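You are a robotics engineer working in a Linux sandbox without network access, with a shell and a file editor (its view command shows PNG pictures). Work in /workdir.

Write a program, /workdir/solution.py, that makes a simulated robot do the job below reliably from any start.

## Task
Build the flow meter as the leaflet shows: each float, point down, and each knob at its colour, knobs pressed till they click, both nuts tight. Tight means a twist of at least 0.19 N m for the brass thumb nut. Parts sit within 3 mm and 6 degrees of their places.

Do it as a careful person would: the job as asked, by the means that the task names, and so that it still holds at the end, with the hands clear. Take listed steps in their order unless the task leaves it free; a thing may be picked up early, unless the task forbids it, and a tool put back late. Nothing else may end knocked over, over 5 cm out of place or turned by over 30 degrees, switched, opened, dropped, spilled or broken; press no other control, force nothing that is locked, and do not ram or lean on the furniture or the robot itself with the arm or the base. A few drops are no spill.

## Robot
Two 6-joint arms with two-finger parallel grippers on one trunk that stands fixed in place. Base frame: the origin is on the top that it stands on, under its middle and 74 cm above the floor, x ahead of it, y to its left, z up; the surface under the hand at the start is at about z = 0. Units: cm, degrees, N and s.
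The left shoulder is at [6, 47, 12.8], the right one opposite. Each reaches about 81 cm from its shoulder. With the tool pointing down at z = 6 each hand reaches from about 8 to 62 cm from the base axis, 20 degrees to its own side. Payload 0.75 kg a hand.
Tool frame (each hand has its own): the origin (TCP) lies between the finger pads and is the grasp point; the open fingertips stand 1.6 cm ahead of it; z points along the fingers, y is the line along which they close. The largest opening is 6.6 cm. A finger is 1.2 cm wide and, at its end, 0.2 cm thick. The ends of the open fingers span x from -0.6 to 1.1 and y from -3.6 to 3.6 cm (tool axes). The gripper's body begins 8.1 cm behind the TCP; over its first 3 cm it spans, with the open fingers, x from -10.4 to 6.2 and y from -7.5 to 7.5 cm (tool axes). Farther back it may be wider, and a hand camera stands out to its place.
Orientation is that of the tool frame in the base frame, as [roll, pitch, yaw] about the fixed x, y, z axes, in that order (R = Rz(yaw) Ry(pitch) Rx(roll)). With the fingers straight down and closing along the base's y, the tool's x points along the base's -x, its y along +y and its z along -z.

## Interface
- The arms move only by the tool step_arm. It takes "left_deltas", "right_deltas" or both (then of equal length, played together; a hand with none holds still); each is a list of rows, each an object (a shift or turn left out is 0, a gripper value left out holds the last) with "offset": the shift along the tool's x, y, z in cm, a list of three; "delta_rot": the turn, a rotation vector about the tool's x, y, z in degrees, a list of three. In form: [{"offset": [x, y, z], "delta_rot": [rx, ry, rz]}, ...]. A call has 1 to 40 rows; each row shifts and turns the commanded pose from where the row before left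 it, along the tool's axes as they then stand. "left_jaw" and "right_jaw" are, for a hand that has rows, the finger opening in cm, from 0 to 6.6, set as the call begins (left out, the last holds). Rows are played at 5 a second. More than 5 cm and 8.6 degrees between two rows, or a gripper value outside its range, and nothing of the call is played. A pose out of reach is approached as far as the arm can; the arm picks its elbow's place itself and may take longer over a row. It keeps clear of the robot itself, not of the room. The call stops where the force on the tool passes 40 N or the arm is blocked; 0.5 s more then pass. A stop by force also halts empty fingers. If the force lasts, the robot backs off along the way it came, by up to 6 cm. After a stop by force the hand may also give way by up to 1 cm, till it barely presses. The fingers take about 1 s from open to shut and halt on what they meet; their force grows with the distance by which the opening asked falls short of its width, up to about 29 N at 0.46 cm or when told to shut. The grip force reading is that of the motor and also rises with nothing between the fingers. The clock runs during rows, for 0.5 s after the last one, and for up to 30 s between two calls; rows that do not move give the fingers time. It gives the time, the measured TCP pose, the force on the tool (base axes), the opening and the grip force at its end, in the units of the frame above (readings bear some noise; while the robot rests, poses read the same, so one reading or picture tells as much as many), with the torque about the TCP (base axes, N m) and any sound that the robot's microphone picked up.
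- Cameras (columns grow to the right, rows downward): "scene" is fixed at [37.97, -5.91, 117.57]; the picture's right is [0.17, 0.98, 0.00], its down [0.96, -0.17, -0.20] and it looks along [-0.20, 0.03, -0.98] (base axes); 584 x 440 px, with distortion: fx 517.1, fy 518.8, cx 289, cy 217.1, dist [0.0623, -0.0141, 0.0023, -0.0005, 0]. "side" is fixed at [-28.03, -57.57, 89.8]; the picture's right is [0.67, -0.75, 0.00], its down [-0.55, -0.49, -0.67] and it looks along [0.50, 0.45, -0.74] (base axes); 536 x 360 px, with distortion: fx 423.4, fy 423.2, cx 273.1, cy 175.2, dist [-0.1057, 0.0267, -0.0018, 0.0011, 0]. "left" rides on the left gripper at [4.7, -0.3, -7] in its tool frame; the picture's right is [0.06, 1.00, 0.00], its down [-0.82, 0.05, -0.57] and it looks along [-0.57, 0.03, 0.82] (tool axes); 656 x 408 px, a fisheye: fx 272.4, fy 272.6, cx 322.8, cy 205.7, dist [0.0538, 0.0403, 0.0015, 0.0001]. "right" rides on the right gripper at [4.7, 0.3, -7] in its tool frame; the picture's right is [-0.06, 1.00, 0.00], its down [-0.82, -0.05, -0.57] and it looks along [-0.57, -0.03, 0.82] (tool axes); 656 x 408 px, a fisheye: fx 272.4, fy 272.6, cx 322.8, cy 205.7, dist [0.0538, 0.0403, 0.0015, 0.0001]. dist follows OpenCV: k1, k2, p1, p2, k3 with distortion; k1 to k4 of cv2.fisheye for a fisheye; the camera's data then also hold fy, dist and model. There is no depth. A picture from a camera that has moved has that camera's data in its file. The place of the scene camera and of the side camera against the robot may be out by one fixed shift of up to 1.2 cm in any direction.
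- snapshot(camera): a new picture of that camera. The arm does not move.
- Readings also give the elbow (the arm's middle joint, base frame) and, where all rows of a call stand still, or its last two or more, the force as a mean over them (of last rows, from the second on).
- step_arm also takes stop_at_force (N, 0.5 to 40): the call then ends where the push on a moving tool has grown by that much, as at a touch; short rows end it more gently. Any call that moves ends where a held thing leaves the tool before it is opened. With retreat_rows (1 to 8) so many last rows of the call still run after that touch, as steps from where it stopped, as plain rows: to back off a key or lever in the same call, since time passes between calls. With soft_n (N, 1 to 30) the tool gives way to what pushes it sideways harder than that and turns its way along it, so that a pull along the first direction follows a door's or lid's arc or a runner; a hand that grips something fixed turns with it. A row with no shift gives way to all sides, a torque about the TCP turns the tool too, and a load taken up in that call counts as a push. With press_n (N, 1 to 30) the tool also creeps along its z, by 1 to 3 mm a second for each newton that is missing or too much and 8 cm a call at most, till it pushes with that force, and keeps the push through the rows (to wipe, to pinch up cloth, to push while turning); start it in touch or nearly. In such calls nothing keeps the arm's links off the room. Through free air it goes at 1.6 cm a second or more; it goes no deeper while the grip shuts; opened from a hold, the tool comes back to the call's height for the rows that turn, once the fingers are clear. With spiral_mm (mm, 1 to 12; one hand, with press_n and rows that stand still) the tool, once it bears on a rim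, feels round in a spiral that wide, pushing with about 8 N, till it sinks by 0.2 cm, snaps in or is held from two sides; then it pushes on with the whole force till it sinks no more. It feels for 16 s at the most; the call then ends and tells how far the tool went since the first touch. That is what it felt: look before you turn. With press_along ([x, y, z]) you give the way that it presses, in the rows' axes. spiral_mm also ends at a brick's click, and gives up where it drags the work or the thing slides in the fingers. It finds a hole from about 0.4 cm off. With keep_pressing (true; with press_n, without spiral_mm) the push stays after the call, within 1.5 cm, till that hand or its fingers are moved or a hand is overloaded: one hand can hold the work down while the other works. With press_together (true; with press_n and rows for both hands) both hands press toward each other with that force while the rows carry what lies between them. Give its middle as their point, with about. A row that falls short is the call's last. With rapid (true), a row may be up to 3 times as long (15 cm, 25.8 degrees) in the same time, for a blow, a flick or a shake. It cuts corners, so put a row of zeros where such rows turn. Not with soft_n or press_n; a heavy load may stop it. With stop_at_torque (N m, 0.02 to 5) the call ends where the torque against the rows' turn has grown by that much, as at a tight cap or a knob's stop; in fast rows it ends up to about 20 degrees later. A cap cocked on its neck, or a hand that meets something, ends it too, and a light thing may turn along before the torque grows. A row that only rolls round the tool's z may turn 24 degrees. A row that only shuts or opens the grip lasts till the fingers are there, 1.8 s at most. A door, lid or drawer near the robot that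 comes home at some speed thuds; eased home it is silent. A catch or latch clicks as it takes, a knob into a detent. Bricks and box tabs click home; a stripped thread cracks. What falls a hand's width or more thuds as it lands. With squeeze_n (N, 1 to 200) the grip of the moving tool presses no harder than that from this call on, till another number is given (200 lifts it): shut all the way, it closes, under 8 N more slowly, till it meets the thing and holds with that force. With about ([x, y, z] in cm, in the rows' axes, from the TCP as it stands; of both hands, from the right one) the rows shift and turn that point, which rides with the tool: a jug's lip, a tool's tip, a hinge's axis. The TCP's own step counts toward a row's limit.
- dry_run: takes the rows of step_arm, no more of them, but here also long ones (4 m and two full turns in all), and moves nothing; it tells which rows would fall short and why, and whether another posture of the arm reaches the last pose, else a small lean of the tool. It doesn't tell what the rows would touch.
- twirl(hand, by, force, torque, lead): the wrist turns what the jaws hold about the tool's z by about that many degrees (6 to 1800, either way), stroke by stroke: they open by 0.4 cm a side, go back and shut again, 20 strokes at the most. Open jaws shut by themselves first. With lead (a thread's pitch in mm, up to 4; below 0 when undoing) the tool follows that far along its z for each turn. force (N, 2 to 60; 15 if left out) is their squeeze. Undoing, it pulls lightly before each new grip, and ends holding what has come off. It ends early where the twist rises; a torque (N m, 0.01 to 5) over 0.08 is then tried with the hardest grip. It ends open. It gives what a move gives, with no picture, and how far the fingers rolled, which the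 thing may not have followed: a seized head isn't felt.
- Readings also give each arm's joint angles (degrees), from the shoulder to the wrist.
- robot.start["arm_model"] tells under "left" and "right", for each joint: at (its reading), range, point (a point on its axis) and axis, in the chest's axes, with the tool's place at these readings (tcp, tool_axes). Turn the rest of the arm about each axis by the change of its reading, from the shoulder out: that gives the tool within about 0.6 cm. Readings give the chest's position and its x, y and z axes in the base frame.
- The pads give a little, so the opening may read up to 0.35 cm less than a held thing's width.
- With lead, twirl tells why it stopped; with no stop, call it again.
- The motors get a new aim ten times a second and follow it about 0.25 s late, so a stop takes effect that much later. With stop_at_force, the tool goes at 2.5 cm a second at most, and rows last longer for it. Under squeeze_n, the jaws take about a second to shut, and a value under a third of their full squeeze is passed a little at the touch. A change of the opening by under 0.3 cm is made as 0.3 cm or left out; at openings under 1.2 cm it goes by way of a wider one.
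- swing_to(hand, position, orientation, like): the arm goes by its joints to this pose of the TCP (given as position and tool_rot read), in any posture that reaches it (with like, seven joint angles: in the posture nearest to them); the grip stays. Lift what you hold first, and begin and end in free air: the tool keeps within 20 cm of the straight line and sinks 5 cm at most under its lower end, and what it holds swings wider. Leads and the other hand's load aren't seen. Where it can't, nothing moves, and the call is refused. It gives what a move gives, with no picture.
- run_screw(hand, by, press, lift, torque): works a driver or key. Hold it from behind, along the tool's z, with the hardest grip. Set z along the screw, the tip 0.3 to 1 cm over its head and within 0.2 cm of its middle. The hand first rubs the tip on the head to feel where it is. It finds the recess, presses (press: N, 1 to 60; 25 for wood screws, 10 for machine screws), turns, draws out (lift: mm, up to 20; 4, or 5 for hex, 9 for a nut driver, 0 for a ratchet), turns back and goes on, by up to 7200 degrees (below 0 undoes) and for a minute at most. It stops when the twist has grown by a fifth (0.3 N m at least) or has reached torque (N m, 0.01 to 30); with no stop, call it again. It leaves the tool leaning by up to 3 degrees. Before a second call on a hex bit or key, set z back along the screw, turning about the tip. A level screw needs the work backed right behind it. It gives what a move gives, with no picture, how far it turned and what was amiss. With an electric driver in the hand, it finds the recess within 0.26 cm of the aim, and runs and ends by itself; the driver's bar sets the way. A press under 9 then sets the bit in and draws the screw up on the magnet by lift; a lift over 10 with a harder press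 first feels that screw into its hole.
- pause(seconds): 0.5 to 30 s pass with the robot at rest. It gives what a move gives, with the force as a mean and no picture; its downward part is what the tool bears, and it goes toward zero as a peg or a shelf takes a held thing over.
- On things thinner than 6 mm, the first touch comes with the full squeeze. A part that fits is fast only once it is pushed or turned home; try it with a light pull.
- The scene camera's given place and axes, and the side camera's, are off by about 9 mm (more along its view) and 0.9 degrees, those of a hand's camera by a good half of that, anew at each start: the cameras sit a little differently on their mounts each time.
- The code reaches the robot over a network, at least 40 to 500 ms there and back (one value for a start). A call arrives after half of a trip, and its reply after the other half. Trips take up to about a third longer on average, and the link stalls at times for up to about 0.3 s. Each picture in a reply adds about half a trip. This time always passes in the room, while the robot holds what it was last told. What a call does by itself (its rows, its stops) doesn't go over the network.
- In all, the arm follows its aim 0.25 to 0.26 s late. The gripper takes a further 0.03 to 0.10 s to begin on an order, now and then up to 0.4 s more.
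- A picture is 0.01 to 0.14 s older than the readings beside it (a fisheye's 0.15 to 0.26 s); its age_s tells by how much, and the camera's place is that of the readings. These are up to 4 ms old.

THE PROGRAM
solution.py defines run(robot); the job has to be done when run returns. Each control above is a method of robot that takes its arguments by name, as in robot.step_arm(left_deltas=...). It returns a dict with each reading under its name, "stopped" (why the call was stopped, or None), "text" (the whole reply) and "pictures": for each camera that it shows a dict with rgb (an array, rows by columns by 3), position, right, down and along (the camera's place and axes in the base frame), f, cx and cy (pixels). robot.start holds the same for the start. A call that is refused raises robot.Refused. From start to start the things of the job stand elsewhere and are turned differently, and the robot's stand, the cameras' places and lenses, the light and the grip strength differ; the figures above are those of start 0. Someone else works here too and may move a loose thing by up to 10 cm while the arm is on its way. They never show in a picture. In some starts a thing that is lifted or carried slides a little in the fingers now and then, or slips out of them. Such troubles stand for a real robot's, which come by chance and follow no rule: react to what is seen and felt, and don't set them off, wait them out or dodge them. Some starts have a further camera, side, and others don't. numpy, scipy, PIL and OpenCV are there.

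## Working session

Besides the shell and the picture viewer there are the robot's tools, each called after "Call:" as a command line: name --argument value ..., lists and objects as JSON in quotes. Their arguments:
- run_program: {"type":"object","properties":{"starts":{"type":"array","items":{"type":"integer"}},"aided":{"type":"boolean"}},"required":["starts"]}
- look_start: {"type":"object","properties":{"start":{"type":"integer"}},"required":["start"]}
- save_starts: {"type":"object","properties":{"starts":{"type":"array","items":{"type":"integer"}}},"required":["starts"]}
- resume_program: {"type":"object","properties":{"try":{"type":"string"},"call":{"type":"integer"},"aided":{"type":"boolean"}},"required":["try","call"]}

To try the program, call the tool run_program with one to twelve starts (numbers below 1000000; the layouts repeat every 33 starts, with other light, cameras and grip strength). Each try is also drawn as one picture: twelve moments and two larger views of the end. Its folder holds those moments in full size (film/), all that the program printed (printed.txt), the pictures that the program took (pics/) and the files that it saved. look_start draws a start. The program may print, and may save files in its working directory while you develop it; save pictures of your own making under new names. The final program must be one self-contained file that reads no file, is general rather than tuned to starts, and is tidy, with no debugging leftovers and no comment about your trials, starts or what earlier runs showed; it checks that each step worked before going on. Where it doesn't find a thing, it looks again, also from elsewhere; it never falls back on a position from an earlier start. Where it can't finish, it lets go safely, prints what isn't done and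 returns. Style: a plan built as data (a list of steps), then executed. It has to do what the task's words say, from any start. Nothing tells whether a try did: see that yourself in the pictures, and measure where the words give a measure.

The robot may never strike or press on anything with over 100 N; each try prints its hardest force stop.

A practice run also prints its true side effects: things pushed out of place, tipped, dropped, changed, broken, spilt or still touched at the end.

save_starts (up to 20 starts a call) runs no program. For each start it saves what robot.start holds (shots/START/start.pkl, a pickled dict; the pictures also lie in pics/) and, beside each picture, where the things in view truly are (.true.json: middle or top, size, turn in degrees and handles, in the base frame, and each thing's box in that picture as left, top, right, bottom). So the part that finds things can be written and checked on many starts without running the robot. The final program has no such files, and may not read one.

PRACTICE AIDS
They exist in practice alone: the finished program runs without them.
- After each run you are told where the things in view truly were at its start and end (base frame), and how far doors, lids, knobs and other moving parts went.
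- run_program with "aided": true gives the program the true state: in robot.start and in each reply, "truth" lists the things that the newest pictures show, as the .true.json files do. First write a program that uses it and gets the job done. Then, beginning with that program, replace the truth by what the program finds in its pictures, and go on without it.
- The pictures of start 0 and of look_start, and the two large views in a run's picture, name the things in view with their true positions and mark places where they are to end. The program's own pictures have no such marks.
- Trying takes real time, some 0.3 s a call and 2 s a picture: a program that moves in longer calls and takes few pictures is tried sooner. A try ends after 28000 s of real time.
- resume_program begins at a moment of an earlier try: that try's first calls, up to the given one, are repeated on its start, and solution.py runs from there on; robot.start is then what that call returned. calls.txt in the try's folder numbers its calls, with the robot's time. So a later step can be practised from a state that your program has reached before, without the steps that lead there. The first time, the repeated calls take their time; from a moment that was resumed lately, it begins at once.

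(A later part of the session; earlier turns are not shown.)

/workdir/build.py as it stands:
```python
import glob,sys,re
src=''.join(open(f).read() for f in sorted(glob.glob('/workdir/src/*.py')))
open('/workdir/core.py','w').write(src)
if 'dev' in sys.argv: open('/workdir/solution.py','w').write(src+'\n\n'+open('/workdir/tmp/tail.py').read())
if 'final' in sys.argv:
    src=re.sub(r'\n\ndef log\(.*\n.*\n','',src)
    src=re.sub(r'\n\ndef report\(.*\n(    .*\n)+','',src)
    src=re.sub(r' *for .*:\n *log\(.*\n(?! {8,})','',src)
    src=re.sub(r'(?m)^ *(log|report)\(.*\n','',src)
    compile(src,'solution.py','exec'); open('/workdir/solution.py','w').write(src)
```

```bash
cd /workdir && cat src/90_plan.py src/95_run.py
```

```text
# ---------------------------------------------------------------- the plan

@dataclass
class Step:
    """A part, its seat in the meter's frame, and the skills that put it there and finish it.

    The part first meets the meter at entry above its seat. If fall is given,
    it is let go that much above the seat, turned by slant, while the hand
    steps back by aside. Till it is finished it may stand proud of its seat.
    """
    shape: Shape
    seat: tuple
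    entry: float
    put: Callable = insert
    finish: Callable = None
    fall: float = 0.0
    slant: tuple = (0, 0, 0)
    aside: float = 0.0
    proud: float = 0.0

    def seat_in(self, meter):
        return meter.pose @ pose(self.seat)

    def is_seated(self, part, meter):
        off = part.middle - apply(self.seat_in(meter), self.shape.middle)
        return part.shape is self.shape and tilt_of(part.pose) < 5 and norm(off[:2]) < 0.38 and off[2] < 0.35 + self.proud

    def place(self, meter):
        release = meter.pose @ pose(np.add(self.seat, self.fall * Z), turn(np.array(self.slant)))
        return Place(release, self.entry - self.fall, self.aside * meter.pose[:3, 0])


TUBE_FOOT = DECK - 1.5
TUBE_TOP = TUBE_FOOT + TUBE.height
PLATE_SEAT = (SLOT_X, 0, DECK - 1.1)
BAR_FOOT = DECK + SLEEVE.height - 0.1
NUT_FOOT = BAR_FOOT + BAR.height

PLAN = (
    [Step(KNOBS[colour], (KNOB_X, y, DECK - 0.6), 1.1, finish=click, proud=0.6) for colour, y in COLOUR_Y.items()]
    + [Step(SLEEVE, (0, y, DECK - 0.05), ROD_TOP - DECK + 0.05, fall=0.3) for y in (ROD_Y, -ROD_Y)]
    + [Step(TUBE, (0, y, TUBE_FOOT), 1.5) for y in COLOUR_Y.values()]
    + [Step(FLOATS[colour], (0, y, TUBE_FOOT), TUBE.height, fall=8.0) for colour, y in COLOUR_Y.items()]
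    + [Step(STOPPER, (0, y, TUBE_TOP - 0.88), 0.88) for y in COLOUR_Y.values()]
    + [Step(PLATE, PLATE_SEAT, 2.2, put=slot_in, fall=1.45, slant=(-9, 1.5, 0), aside=0.25)]
    + [Step(BAR, (0, 0, BAR_FOOT), ROD_TOP - BAR_FOOT)]
    + [Step(NUT, (0, y, NUT_FOOT), ROD_TOP - NUT_FOOT, finish=tighten, fall=0.6, proud=0.6)
       for y in (ROD_Y, -ROD_Y)]
    + [Step(PLATE, PLATE_SEAT, 2.2, finish=stand_upright)])


# ---------------------------------------------------------------- carrying out the plan

ATTEMPTS = 9


def fetch(bench, shape, place, whim):
    """Takes a part into a hand that can bring it to its place; gives that arm."""
    for _ in range(5):
        parts = [part for part in bench.things if part.shape is shape and part.state in ("loose", "racked")]
        if not parts:
            raise Lost(f"no {shape.name} is to be seen")
        in_the_way = [part for part in parts if norm((part.pose - place.pose)[:2, 3]) < 1.5]
        move = choose_move(bench, in_the_way or parts, place, whim)
        log(f"{shape.name} {move.arm.side} cost {move.cost:.1f} final {move.is_final} lean {180 - tilt_of(move.start @ inverse(move.grip)):.0f} {180 - tilt_of(move.place.pose @ inverse(move.grip)):.0f} at {move.part.middle} opening {move.opening:.1f}")
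        pick(bench, move)
        if move.is_final:
            return move.arm
        set_down(bench, move.arm, move.place)
    raise Trouble(f"no good grip on the {shape.name} is found")


def looks_at(bench, arm, part):
    """Pictures of a placed part, one at a time: from where the hand is, then from the meter's front or back."""
    yield bench.look(bench.other(arm) if part.shape is PLATE else arm)
    postures = postures_round(bench, arm, part.middle, 8)
    for q in sorted(postures, key=lambda q: -abs((inverse(bench.meter.pose) @ arm.tool_at(q) @ arm.mount)[0, 3] - SLOT_X))[:3]:
        bench.travel(arm, q)
        yield bench.look(arm)


def mishaps_of(part):
    """The poses in which the plate stays if it misses its slot's end: on both corners, or with one of them in the slot."""
    return [part.pose @ pose((0, side * along, rise), turn(X, side * slant)) for side in (1, -1) for along in (0.5, 1.3, 2.1, 2.9)
            for rise, slant in ((1.1, 0), (0.55, 4.5))] if part.shape is PLATE else []


def check_seat(bench, arm, step, part):
    hiders = solids_of([thing for thing in bench.standing(part) if thing.shape is not TUBE])
    spread = play_of((0.1, 0.1, 0.3), 1.5) if part.shape.is_round else play_of((0.1, 0.25, 0.3), (2.5, 1.5, 1))
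    best = UNSEEN
    for view in looks_at(bench, arm, part):
        found = best_of(fit(part.shape, where, [view], spread, hiders, 600) for where in (part.pose, *mishaps_of(part)))
        log(f"  seat {found.support:.2f}/{found.count:.0f} {twist_of(inverse(part.pose) @ found.pose)}", part, found.pose)
        if found.support > (0.3 if part.shape.is_clear else 0.42) and found.count > 6:
            if step.is_seated(Thing(part.shape, found.pose), bench.meter):
                part.state = "placed"
                return
            best = best_of([best, found])
    if best.count:
        part.pose, part.state = best.pose, "loose"
        raise Trouble(f"the {part.shape.name} does not sit in its place")
    part.state = "missing"
    raise Lost(f"the {part.shape.name} is not to be seen in its place")


def clear_hands(bench):
    """Lifts both hands clear after a mishap; tells whether one has lost what it held."""
    dropped = False
    for arm in bench.arms:
        arm.rest()
        if arm.load and has_slipped(arm):
            part = arm.load.part
            part.pose, part.state, arm.load, dropped = arm.pose @ arm.load.pose, "missing", None, True
        if not arm.load and 0.12 < arm.opening and arm.jaw == 0:
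            arm.grip(arm.opening + 1)
        rise(bench, arm, 0.5)
    return dropped


def put_aside(bench, arm):
    """Sets what the hand holds down on the mat."""
    part = arm.load.part
    for stop in stops_for(bench, part, False) + stops_for(bench, part, True):
        if np.isfinite(put_costs(bench, arm, part, stop, arm.load.pose[None])).any():
            return set_down(bench, arm, suited(bench, arm, stop))
    raise Trouble(f"there is no room to put the {part.shape.name} down")


def recover(bench, step, mishap, attempt):
    """Gets ready for another attempt at a step; gives its part if that has found its seat by itself."""
    if clear_hands(bench) or isinstance(mishap, Lost):
        look_again(bench, attempt, [(step.shape, step.seat_in(bench.meter))])
        for part in bench.things:
            if part.state == "loose" and step.is_seated(part, bench.meter):
                part.pose, part.state = step.seat_in(bench.meter), "placed"
                return part
    for arm in bench.arms:
        if arm.load and step.shape is not PLATE:
            costs = put_costs(bench, arm, arm.load.part, step.place(bench.meter), arm.load.pose[None])
            if attempt % 3 == 0 or costs.min() > 4 * EASY:
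                put_aside(bench, arm)
    return None


def carry_out(bench, step):
    place, mishap = step.place(bench.meter), None
    part = next((part for part in bench.things if part.state == "placed" and step.is_seated(part, bench.meter)), None)
    for attempt in range(ATTEMPTS):
        try:
            if mishap:
                part = recover(bench, step, mishap, attempt) or part
            if part is None or part.state not in ("released", "placed"):
                arm = next((arm for arm in bench.arms if arm.load), None) or fetch(bench, step.shape, place, 2 * attempt)
                part = arm.load.part
                step.put(bench, arm, step, suited(bench, arm, place))
            if part.state == "released":
                check_seat(bench, arm, step, part)
            if step.finish:
                step.finish(bench, part)
            return
        except (Trouble, bench.robot.Refused) as trouble:
            print(f"{step.shape.name}: {trouble}")
            log(f"TROUBLE {step.shape.name}: {trouble}")
            mishap = trouble
    raise Trouble(mishap)


def get_to_know(bench):
    for attempt in range(3):
        try:
            return explore(bench, attempt)
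        except (Trouble, bench.robot.Refused) as trouble:
            print(f"survey: {trouble}")
    raise Trouble("the table could not be surveyed")


def withdraw(bench):
    """Leaves both hands empty and out of the way."""
    for arm in bench.arms:
        try:
            if arm.load:
                clear_hands(bench)
            if arm.load:
                put_aside(bench, arm)
            rise(bench, arm, 0.5)
            bench.park(arm)
        except (Trouble, bench.robot.Refused) as trouble:
            print(f"withdrawing: {trouble}")


def run(robot):
    bench, left = Bench(robot), list(PLAN)
    try:
        get_to_know(bench)
        while left:
            carry_out(bench, left[0])
            left.pop(0)
    except Trouble as trouble:
        print(f"Stopped, because {trouble}. Not done: {', '.join(step.shape.name for step in left)}.")
    withdraw(bench)
```

```bash
cd /workdir && sed -i 's/mishaps_of/misplacements_of/g' src/95_run.py && python3 build.py && python3 build.py dev && head -c 600 solution.py && cat src/80_skills.py
```

```text
"""Builds the flow meter of the leaflet with two arms and their hand cameras.

Lengths are in cm and angles in degrees. A pose is a 4 x 4 matrix in the base
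frame. Every part has its origin in the middle of its foot and its z up.
"""
import copy
import itertools
from collections import Counter
from dataclasses import dataclass, field, replace
from functools import cached_property
from typing import Callable

import cv2
import numpy as np
from scipy import ndimage
from scipy.sparse.csgraph import dijkstra
from scipy.spatial.transform import Rotation


class Trouble(Exception):
    """A step did

# ---------------------------------------------------------------- seeing parts from the hand

@dataclass
class Load:
    """A held part, its pose in the tool's frame, and the opening at which it is held."""
    part: Thing
    pose: np.ndarray
    width: float


def rack_of(bench, part):
    return next(rack for rack in bench.things if any(shape is part.shape for shape, _ in RACKED.get(rack.shape, ())))


def move_rack(bench, rack, where):
    for part in bench.things:
        if part.state == "racked" and rack_of(bench, part) is rack:
            part.pose = where @ inverse(rack.pose) @ part.pose
    rack.pose = where


def locate(bench, view, part, shift, least):
    """A resting part's pose as one picture shows it. One that stands in a rack is located by the rack."""
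    hiders = solids_of(bench.standing(part))
    if part.state == "racked":
        rack = rack_of(bench, part)
        found = fit(rack.shape, rack.pose, [view], play_of((shift, shift, 0.05), (0.1, 0.1, 1)), solids_of(bench.standing(rack)), 300)
        log(f"  rack {found.support:.2f}/{found.count:.0f} {twist_of(inverse(rack.pose) @ found.pose)}")
        if found.support > 0.55:
            move_rack(bench, rack, found.pose)
            found = fit(part.shape, part.pose, [view], play_of((0.05, 0.05, 0.03), 1), hiders)
            log(f"  {part.shape.name} {found.support:.2f}/{found.count:.0f} {twist_of(inverse(part.pose) @ found.pose)}")
            return found.pose if found.count else part.pose
    found = fit(part.shape, part.pose, [view], resting_play(part.shape, part.pose, shift, 3), hiders, 300)
    log(f"  {part.shape.name} {found.support:.2f}/{found.count:.0f} {twist_of(inverse(part.pose) @ found.pose)}", part, found.pose)
    if found.support < least * part.shape.clarity:
        raise Lost(f"the {part.shape.name} is not where it was")
    return found.pose if found.support > 0.4 * part.shape.clarity else part.pose


def check_way_round(bench, view, part):
    """Makes sure that a small part, whose ends look much alike from afar, is not taken by its foot for its top."""
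    as_thought, reversed_ = (fit(part.shape, where, [view], resting_play(part.shape, where, 0.3, 4), solids_of(bench.standing(part)), 600)
                             for where in (part.pose, part.shape.flipped(part.pose)))
    log(f"  way round {as_thought.support:.2f}/{as_thought.count:.0f} {reversed_.support:.2f}/{reversed_.count:.0f} {reversed_.evidence - as_thought.evidence:.1f}")
    if reversed_.evidence > as_thought.evidence + 2:
        part.pose = reversed_.pose
        raise Trouble(f"the {part.shape.name} is the other way round")


def centred(shape, grip):
    """A part's pose in the tool's frame once the pads have set it straight between them."""
    across = unit(Y - grip[:3, 2] * grip[1, 2]) if shape.is_round else grip[:3, 0] * np.sign(grip[1, 0])
    straight = pose(PAD, turn(np.cross(across, Y), np.degrees(1))) @ pose(-PAD) @ grip
    return shifted(straight, -straight[1, 3] * Y)


def swung_by(grip, angle):
    return pose(PAD, turn(Y, angle)) @ pose(-PAD) @ grip


def sight_load(bench, view, arm):
    """Corrects the held part's pose in the tool's frame; it may have slid down or swung between the pads."""
    load, hiders = arm.load, solids_of(bench.standing())
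    feel_load(arm)
    if load.part.shape is PLATE:  # seen edge on, it shows neither slide nor swing
        return
    down = unit(-view.tool[2, :3] * [1, 0, 1])
    plumb = pose(PAD, np.array([np.cross(Y, down), Y, down]).T)
    shape = replace(STOPPER, paint=ANY) if load.part.shape is STOPPER else load.part.shape  # dark in the hand's shadow

    def fitted(slid, swung, along=0.25, swing=3.0):
        grip = shifted(swung_by(load.pose, swung), slid * down)
        spread = play_of((0.08, 0.04, along), (0.3, swing, 0.3), inverse(grip) @ plumb)
        return fit(shape, view.tool @ grip, [view], spread, hiders, 500)

    near = fitted(0, 0, 0.06, 1.5)
    far = best_of(fitted(slid, 0) for slid in (-0.5, 0, 0.5, 1, 1.5))
    if max(near.support, far.support) < 0.5:
        far = best_of([far, *(fitted(slid, swung, 0.3, 4) for slid in (0, 0.8) for swung in range(-60, 61, 10))])
    for found in (near, far):
        log(f"  load {found.support:.2f}/{found.count:.0f} {twist_of(inverse(view.tool @ plumb) @ found.pose @ inverse(load.pose) @ plumb)} w {arm.opening}", load.part, found.pose)
    found = far if far.score > near.score + 0.1 else near
    if found.support > min(0.45, 0.2 + 2 * near.support):
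        load.pose = inverse(view.tool) @ found.pose


def has_slipped(arm):
    return arm.opening < 0.3 * arm.load.width


def feel_load(arm):
    if has_slipped(arm):
        raise Lost(f"the {arm.load.part.shape.name} has slipped out of the fingers")


def sight_meter_again(bench, view):
    """The correction that takes the meter to where this picture shows it."""
    hiders = solids_of([*bench.standing(bench.meter), *bench.held(*bench.arms)])
    found = fit(METER, bench.meter.pose, [view], play_of(0.12 if view.arm.load else 0.25, 0.3), hiders, 300)
    log(f"  meter {found.support:.2f}/{found.count:.0f} {twist_of(inverse(bench.meter.pose) @ found.pose)}")
    return found.pose @ inverse(bench.meter.pose) if found.support > 0.5 else pose()


# ---------------------------------------------------------------- picking and placing

TIP = np.array([0.2, 0, FINGERTIP])


def raised(arm, tool, height):
    """Joint angles for a tool pose lifted by a height."""
    q = arm.joints_for(shifted(tool, height * Z))
    if arm.leeway(q) < 0:
        raise Trouble(f"the {arm.side} arm can't reach")
    return q


def rise(bench, arm, least=1.0):
    """Lifts the hand till it is clear, with what it holds or with the fingers shut; near its foot, outward too."""
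    outward = unit((arm.pose[:3, 3] - arm.shoulder) * [1, 1, 0]) * (room_at_foot(arm, arm.joints) < 0)
    tools = pose(np.arange(least, 16, 0.5)[:, None] * (Z + 0.4 * outward)) @ arm.pose
    q = arm.joints_for(tools)
    balls = np.vstack([bench.balls(arm), hand_balls(arm.opening if arm.load else 0)])
    gaps = np.where(arm.leeway(q) > 2, bench.space(arm, balls, added=[bench.unseen]).clearance(q), -9)
    if gaps.max() > -9:
        enough = min(gaps.max() - 0.01, 2.0 if arm.load else 1.0)
        arm.slide(tools[np.argmax(gaps > enough)], learn=0)


def draw_from_foot(arm):
    """Draws a part that reaches into the drum round the arm's foot out of it, where it would catch on the way up."""
    balls = filling(arm.load.part.shape, arm.pose @ arm.load.pose)
    away = (balls[:, :3] - arm.shoulder) * [1, 1, 0]
    within = DRUM_RADIUS + balls[:, 3] - norm(away, axis=1)
    if within.max() > 1:
        arm.slide(shifted(arm.pose, within.max() * unit(away[within.argmax()]) + 0.6 * Z), step=0.4)


def pick(bench, move):
    part, arm = move.part, move.arm
    part.pose = move.start
    bench.travel(arm, raised(arm, part.pose @ inverse(move.grip), LIFT), jaw=move.opening)
    view = bench.look(arm)
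    located = locate(bench, view, part, 0.3, 0.45)
    if part.shape in LOOSE and part.shape is not STOPPER:
        check_way_round(bench, view, part)
    part.pose = located
    goal = part.pose @ inverse(move.grip)
    arm.slide(shifted(goal, 1.5 * Z))
    arm.settle(shifted(goal, 1.5 * Z), 0.2)
    arm.slide(goal, step=0.4)
    arm.settle(goal, 0.12)
    part.pose = locate(bench, bench.look(arm), part, 0.15, 0.2)
    arm.grip(0)
    log(f"  grip off {twist_of(inverse(move.grip) @ inverse(arm.pose) @ part.pose)} width {arm.opening} force {arm.reply[arm.side + '_gripper_force']}")
    if arm.opening < 0.12:
        part.state = "missing"
        raise Lost(f"the grip missed the {part.shape.name}")
    part.state, arm.load = "held", Load(part, centred(part.shape, inverse(arm.pose) @ part.pose), arm.opening)
    draw_from_foot(arm)
    arm.slide(shifted(arm.pose, LIFT * Z))
    sight_load(bench, bench.look(arm), arm)
    if bench.space(arm, bench.balls(arm)).clearance(arm.joints[None])[0] < 0.3:
        rise(bench, arm)


def height_over(arm, goal):
    """How far the held part is above a pose."""
    return (arm.pose @ arm.load.pose)[2, 3] - goal[2, 3]


def over(arm, goal, height):
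    """The tool's pose that holds the part at a height above a pose."""
    return shifted(goal, height * Z) @ inverse(arm.load.pose)


def suited(bench, arm, place):
    """The place, turned as suits the present grip best."""
    part = arm.load.part
    costs = put_costs(bench, arm, part, place, arm.load.pose[None])[0]
    if not np.isfinite(costs).any():
        raise Trouble(f"the {part.shape.name} is held awkwardly")
    return replace(place, pose=alike(part.shape, place.pose)[costs.argmin()])


def line_up(bench, arm, place):
    """Brings the held part down over its place by stages; gives the place as the hand's camera sees it."""
    bench.travel(arm, raised(arm, over(arm, place.pose, 0), place.entry + 2.5))
    for height in (1.0, 0.3):
        view, grip = bench.look(arm), arm.load.pose
        sight_load(bench, view, arm)
        if norm(twist_of(inverse(grip) @ arm.load.pose) / [0.3, 0.3, 0.3, 4, 4, 4]) > 1:
            return line_up(bench, arm, suited(bench, arm, place))
        goal = (sight_meter_again(bench, view) if place.entry else pose()) @ place.pose
        arm.slide(over(arm, goal, place.entry + height), step=0.4)
    return goal


def bear_down(arm, goal, height, force=2.5):
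    """Lowers the held part to a height over a pose with a light force (N); tells whether it got there."""
    for _ in range(5):
        above = height_over(arm, goal) - height
        if above > 0:
            arm.push(-force * Z, arm.load.pose[:3, 3], -min(above + 0.05, 0.3) * Z)
            report(arm, goal, f"borne {force}")
        if height_over(arm, goal) - height > above - 0.06:
            break
    return height_over(arm, goal) < height


def enter(bench, arm, goal, entry):
    """Sets the part's foot into or over what takes it."""
    depth = min(entry, 0.75)
    for attempt in range(6):
        arm.settle(over(arm, goal, entry + 0.25), 0.06, arm.load.pose[:3, 3])
        report(arm, goal, "settled")
        arm.slide(over(arm, goal, entry - depth), step=0.3, learn=0)
        report(arm, goal, "plunged")
        if not bear_down(arm, goal, entry - 0.6 * depth) and attempt % 3 == 2:
            arm.send([arm.command], press_n=8, spiral_mm=3)
            report(arm, goal, "spiral")
        if height_over(arm, goal) < entry - 0.6 * depth and norm((arm.pose @ arm.load.pose - goal)[:2, 3]) < 0.7:
            return
        arm.slide(over(arm, goal, entry + 0.8), learn=0)
        sight_load(bench, bench.look(arm), arm)
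    raise Trouble(f"the {arm.load.part.shape.name} does not go in")


def bring_home(bench, arm, goal):
    """Takes the part the last of the way down to its seat."""
    if not bear_down(arm, goal, 0.1) and not bear_down(arm, goal, 0.25, 6):
        arm.push(-1 * Z, arm.load.pose[:3, 3])
    if abs(height_over(arm, goal)) > 0.45:
        sight_load(bench, bench.look(arm), arm)
    if height_over(arm, goal) > 0.45:
        raise Trouble(f"the {arm.load.part.shape.name} does not come to rest on its seat")


def let_go(arm, where, state, aside=(0, 0, 0)):
    feel_load(arm)
    part, arm.load = arm.load.part, None
    part.pose, part.state = where, state
    step = arm.joints_for(shifted(arm.pose, aside)) - arm.joints
    arm.play([arm.corrected(arm.command) + step + SLACK * np.clip(step / 0.1, -1, 1)], release_opening(part.shape))


def set_down(bench, arm, place):
    """Stands or lays the held part on the mat."""
    goal = line_up(bench, arm, place)
    arm.settle(over(arm, goal, 0.25), 0.15)
    arm.slide(over(arm, goal, -0.05), step=0.2, learn=0)
    bear_down(arm, goal, -0.1, 1.5)
    report(arm, goal, "down")
    let_go(arm, goal, "loose")
    rise(bench, arm)


def insert(bench, arm, step, place):
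    goal = line_up(bench, arm, place)
    enter(bench, arm, goal, place.entry)
    if height_over(arm, goal) > 0.6:
        arm.slide(over(arm, goal, 0.1), learn=0)
        report(arm, goal, "lowered")
    if not step.fall:
        bring_home(bench, arm, goal)
    report(arm, goal, "release")
    let_go(arm, goal @ inverse(place.pose) @ step.seat_in(bench.meter), "released", place.aside)
    rise(bench, arm)


def report(arm, seat, what):
    heard = [line for line in arm.reply["text"].splitlines() if line.startswith(("heard", "the ", "stopped"))]
    rel = twist_of(inverse(seat) @ arm.pose @ arm.load.pose)[:5] if arm.load else apply(inverse(seat) @ arm.pose, TIP)
    log(f"  {what} {rel} F {arm.reply[arm.side + '_contact_force']} {arm.opening} {heard or ''}")


# ---------------------------------------------------------------- the backing plate

def post_witness(bench, witness, where):
    """Sends a free hand to where its camera has the back of the plate at this pose, or else its face, in view."""
    options = postures_facing(witness, apply(where, 2.5 * Z), np.arange(0, 61, 10.0), np.arange(18, 34, 3.0))
    space = bench.space(witness, hand_balls(0), added=[Thing(PLATE, where), bench.unseen])
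    options = options[space.clearance(options) > 2.8]
    if not len(options):
        raise Trouble("the free hand can't get a view of the slot")
    rays = (inverse(bench.meter.pose) @ witness.tool_at(options) @ witness.mount)[:, :3, 3] - (SLOT_X, 0, DECK)
    back, up = unit(rays[:, :2])[:, 0], unit(rays)[:, 2]
    costs = (np.abs(np.maximum(back, -0.5 * back) - 0.68) + np.abs(up - 0.52) + norm(rays, axis=1) / 100
             + np.abs(options[:, 3]) / 500)
    bench.travel(witness, *options[np.argsort(costs)[:12]], jaw=0)
    log(f"  witness {len(options)} {witness.joints} ray {(inverse(bench.meter.pose) @ witness.pose @ witness.mount)[:3, 3] - (SLOT_X, 0, DECK)}")


def sight_plate(bench, arm, skew):
    """Corrects the held plate's pose by the other hand's camera, to which the meter seems moved by skew."""
    view = bench.look(bench.other(arm))
    feel_load(arm)
    guess, hiders = skew @ arm.pose @ arm.load.pose, solids_of(bench.standing())
    spread = play_of((0.1, 0.1, 0.3), (2.5, 0.4, 0.4), pose(apply(inverse(arm.load.pose), PAD)))
    near, far = (fit(PLATE, shifted(guess, -slid * Z), [view], spread, hiders, 1500) for slid in (0, 0.9))
    found = far if far.score > near.score + 0.05 else near
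    log(f"  plate {found.support:.2f}/{found.count:.0f} {twist_of(inverse(guess) @ found.pose)}", arm.load.part, inverse(skew) @ found.pose)
    if found.support > 0.4:
        arm.load.pose = inverse(skew @ arm.pose) @ found.pose


def left_corner(bench, arm):
    """The held plate's lower left corner in the meter's frame."""
    corners = apply(inverse(bench.meter.pose) @ arm.pose @ arm.load.pose, [(0, -7, 0), (0, 7, 0)])
    return corners[corners[:, 1].argmax()]


def slot_in(bench, arm, step, place):
    """Sets the slanted plate's low corner into the slot and draws it to the slot's end, so that the rest falls in."""
    back, left = bench.meter.pose[:3, :2].T
    bench.travel(arm, raised(arm, over(arm, place.pose, 0), place.entry + 2.5))
    post_witness(bench, bench.other(arm), place.pose)
    skew = sight_meter_again(bench, bench.look(bench.other(arm)))
    for behind, short in ((0, 0.35), (0, 0.35), (-0.1, 0.5), (0.1, 0.5), (-0.2, 0.35), (0.2, 0.35)):
        start = shifted(place.pose, behind * back - short * left)
        sight_plate(bench, arm, skew)
        arm.slide(over(arm, start, place.entry + 0.5), step=0.4)
        sight_plate(bench, arm, skew)
        arm.settle(over(arm, start, place.entry + 0.25), 0.06, arm.load.pose[:3, 3])
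        log(f"  settled {left_corner(bench, arm)}")
        arm.slide(over(arm, start, -0.15), step=0.3, learn=0)
        log(f"  plunged {left_corner(bench, arm)}")
        for _ in range(3):
            corner = apply(inverse(arm.pose) @ bench.meter.pose, left_corner(bench, arm))
            arm.push(1.5 * left - 2.5 * Z, corner, 0.15 * left - 0.2 * Z)
            log(f"  drawn {left_corner(bench, arm)}")
        sight_plate(bench, arm, skew)
        _, along, height = left_corner(bench, arm)
        log(f"  seen {left_corner(bench, arm)}")
        if height < DECK - 0.45 and 6.7 < along < 7.3:
            break
        arm.slide(shifted(arm.pose, 1.8 * Z), learn=0)
    else:
        raise Trouble("the backing plate does not go into its slot")
    let_go(arm, step.seat_in(bench.meter), "released", place.aside)
    rise(bench, arm)


def leans_back(bench, arm, plate):
    post_witness(bench, arm, plate.pose)
    view = bench.look(arm)
    seat = sight_meter_again(bench, view) @ plate.pose
    spread, hiders = play_of((0.05, 0.08, 0.05), (0.3, 1, 0.3)), solids_of(bench.standing(plate))
    found = best_of(fit(PLATE, seat @ pose(R=turn(Y, lean)), [view], spread, hiders, 400) for lean in (0, 3))
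    log(f"  lean {found.support:.2f}/{found.count:.0f} {twist_of(inverse(seat) @ found.pose)}", plate, plate.pose @ inverse(seat) @ found.pose)
    return found.support > 0.4 and twist_of(inverse(seat) @ found.pose)[4] > 1.5


def nudge(bench, arm, plate, depth):
    """Brings the shut fingertips from behind to a depth within where the plate's back is when it stands upright."""
    back, balls = plate.pose[:3, 0], hand_balls(0)
    yaw, lean, roll, y = grid(np.arange(105, 256, 15), np.arange(30, 71, 10), np.arange(0, 360, 15), (-5.5, 0, 5.5))
    tools = plate.pose @ pose(X + y[:, None] * Y + 7 * Z, downward(yaw, lean) @ turn(Z, roll)) @ pose(-TIP)
    gaps = (solids_of([plate]).distance(apply(tools, balls[:, :3]), 9.0) - balls[:, 3]).min(1)
    tools = (pose(-(gaps + depth)[:, None] * back) @ tools)[gaps > 0.52]
    q = arm.joints_for(np.array([shifted(tools, 1.5 * back), tools]))
    room = bench.space(arm, balls, [plate]).clearance(np.where(arm.leeway(q)[..., None] > 4, q, np.nan)).min(0)
    best = np.argmax(np.minimum(room, 0.8) - np.nan_to_num(np.abs(q[0, :, 3:]) @ [1, 0, 0.3]) / 300)
    if room[best] < 0.2:
        raise Trouble("no hand can get at the backing plate")
    bench.travel(arm, q[0, best], jaw=0)
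    for away in (0.8, 0.4, 0):
        arm.slide(shifted(tools[best], away * back), step=0.2)
    log(f"  nudge room {room[best]:.2f} {q[0, best]} {(arm.pose - tools[best])[:3, 3]} {apply(inverse(plate.pose) @ arm.pose, TIP)}")
    arm.slide(shifted(tools[best], 2 * back))


def stand_upright(bench, plate):
    """Looks whether the plate has come to lean back in its slot, and if so tips it forward."""
    arm = min(bench.arms, key=lambda arm: norm(arm.shoulder - plate.middle))
    bench.park(bench.other(arm))
    for depth in (0.0, 0.15, 0.3, 0.45):
        if not leans_back(bench, arm, plate):
            return
        nudge(bench, arm, plate, depth)
    raise Trouble("the backing plate leans back in its slot")


# ---------------------------------------------------------------- pressing knobs and tightening nuts

def hand_over(bench, part, height, opening, leans):
    """The arm, and its joint angles, that best put the fingertips at a height on a placed part's axis."""
    grips = pose(FINGERTIP * Z) @ inverse(pose(height * Z, downward(0, leans)))
    costs = np.array([hold_costs(bench, arm, part, Place(part.pose), grips, opening, 2.5) for arm in bench.arms])
    if not np.isfinite(costs).any():
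        raise Trouble(f"no hand can get at the {part.shape.name}")
    k, g, s = np.unravel_index(costs.argmin(), costs.shape)
    bench.park(bench.other(bench.arms[k]))
    return bench.arms[k], alike(part.shape, part.pose)[s] @ inverse(grips[g])


def click(bench, knob):
    """Presses a knob with the shut fingertips till it is heard to click."""
    arm, tool = hand_over(bench, knob, knob.shape.height + 0.6, 0, np.arange(-45, 46, 7.5))
    tool = shifted(tool, apply(tool, FINGERTIP * Z) - apply(tool, TIP))
    bench.travel(arm, raised(arm, tool, 1.2), jaw=0)
    arm.settle(tool, 0.15, TIP)
    arm.sounds.clear()
    for force in (6, 16, 22, 26, 30, 34, 38, 42):
        arm.push(-force * Z, TIP, -0.5 * Z * (force < 10))
        report(arm, knob.pose, f"press {force}")
        if arm.sounds:
            break
    rise(bench, arm)
    if not arm.sounds:
        raise Trouble(f"the {knob.shape.name} does not click")


STROKE = 140  # to either side of the wrist's middle
PITCH = 0.1
BEARING_TWIST, TIGHT_TWIST, AIMED_TWIST = 0.08, 0.19, 0.24  # N m


def tighten(bench, nut):
    """Runs a nut down its rod in strokes of the wrist, and goes on in small steps once it bears."""
    arm, tool = hand_over(bench, nut, 0.75, pick_opening(NUT), [0])
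    tool = arm.tool_at(arm.joints_for(tool) * (1 - ROLL) - STROKE * ROLL)
    bench.travel(arm, raised(arm, tool, 2.5), jaw=pick_opening(NUT))
    seen = sight_nut(bench, arm, nut)
    tool[:2, 3] = seen[:2]
    arm.slide(tool, step=0.4)
    free_turn = 360 * (seen[2] - nut.pose[2, 3] - 0.13) / PITCH
    frictions, twists, bearing_grips = [0.09] * 3, [0.0] * 3, 0
    for _ in range(16):
        arm.settle(tool, 0.08)
        arm.grip(0)
        small_steps = 0
        if free_turn > 2 * STROKE:
            frictions.append(arm.roll(2 * STROKE))
            free_turn -= 2 * STROKE
        while arm.joints[5] < STROKE - 5 and small_steps < 10 and sorted(twists)[-3] < AIMED_TWIST:
            bearing = max(twists[-4:]) > BEARING_TWIST
            small_steps += bearing
            twists.append(arm.roll(min(5 if bearing else 35, STROKE - arm.joints[5])) - np.median(frictions))
        arm.grip(pick_opening(NUT))
        log(f"  stroke {arm.joints[5]:.0f} {frictions[3:]} {np.round(twists[-14:], 2)} {apply(inverse(nut.pose) @ arm.pose, FINGERTIP * Z)}")
        bearing_grips += small_steps > 6
        if sorted(twists)[-3] >= AIMED_TWIST or bearing_grips == 5:
            break
        arm.roll(-STROKE - arm.joints[5])
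    rise(bench, arm, 2.0)
    if sight_nut(bench, arm, nut)[2] > nut.pose[2, 3] + 0.2 or sorted(twists)[-3] < TIGHT_TWIST:
        raise Trouble("a nut does not come tight")


def sight_nut(bench, arm, nut):
    guess = shifted(nut.pose, 0.3 * Z)
    found = fit(NUT, guess, [bench.look(arm)], play_of((0.12, 0.12, 0.35), 0.5), solids_of(bench.standing(nut)), 600)
    log(f"  nut {found.support:.2f}/{found.count:.0f} {found.pose[:3, 3] - nut.pose[:3, 3]}", nut, found.pose)
    if found.support < 0.4:
        nut.state = "loose"
        raise Lost("a nut is not on its rod")
    return found.pose[:3, 3]
```

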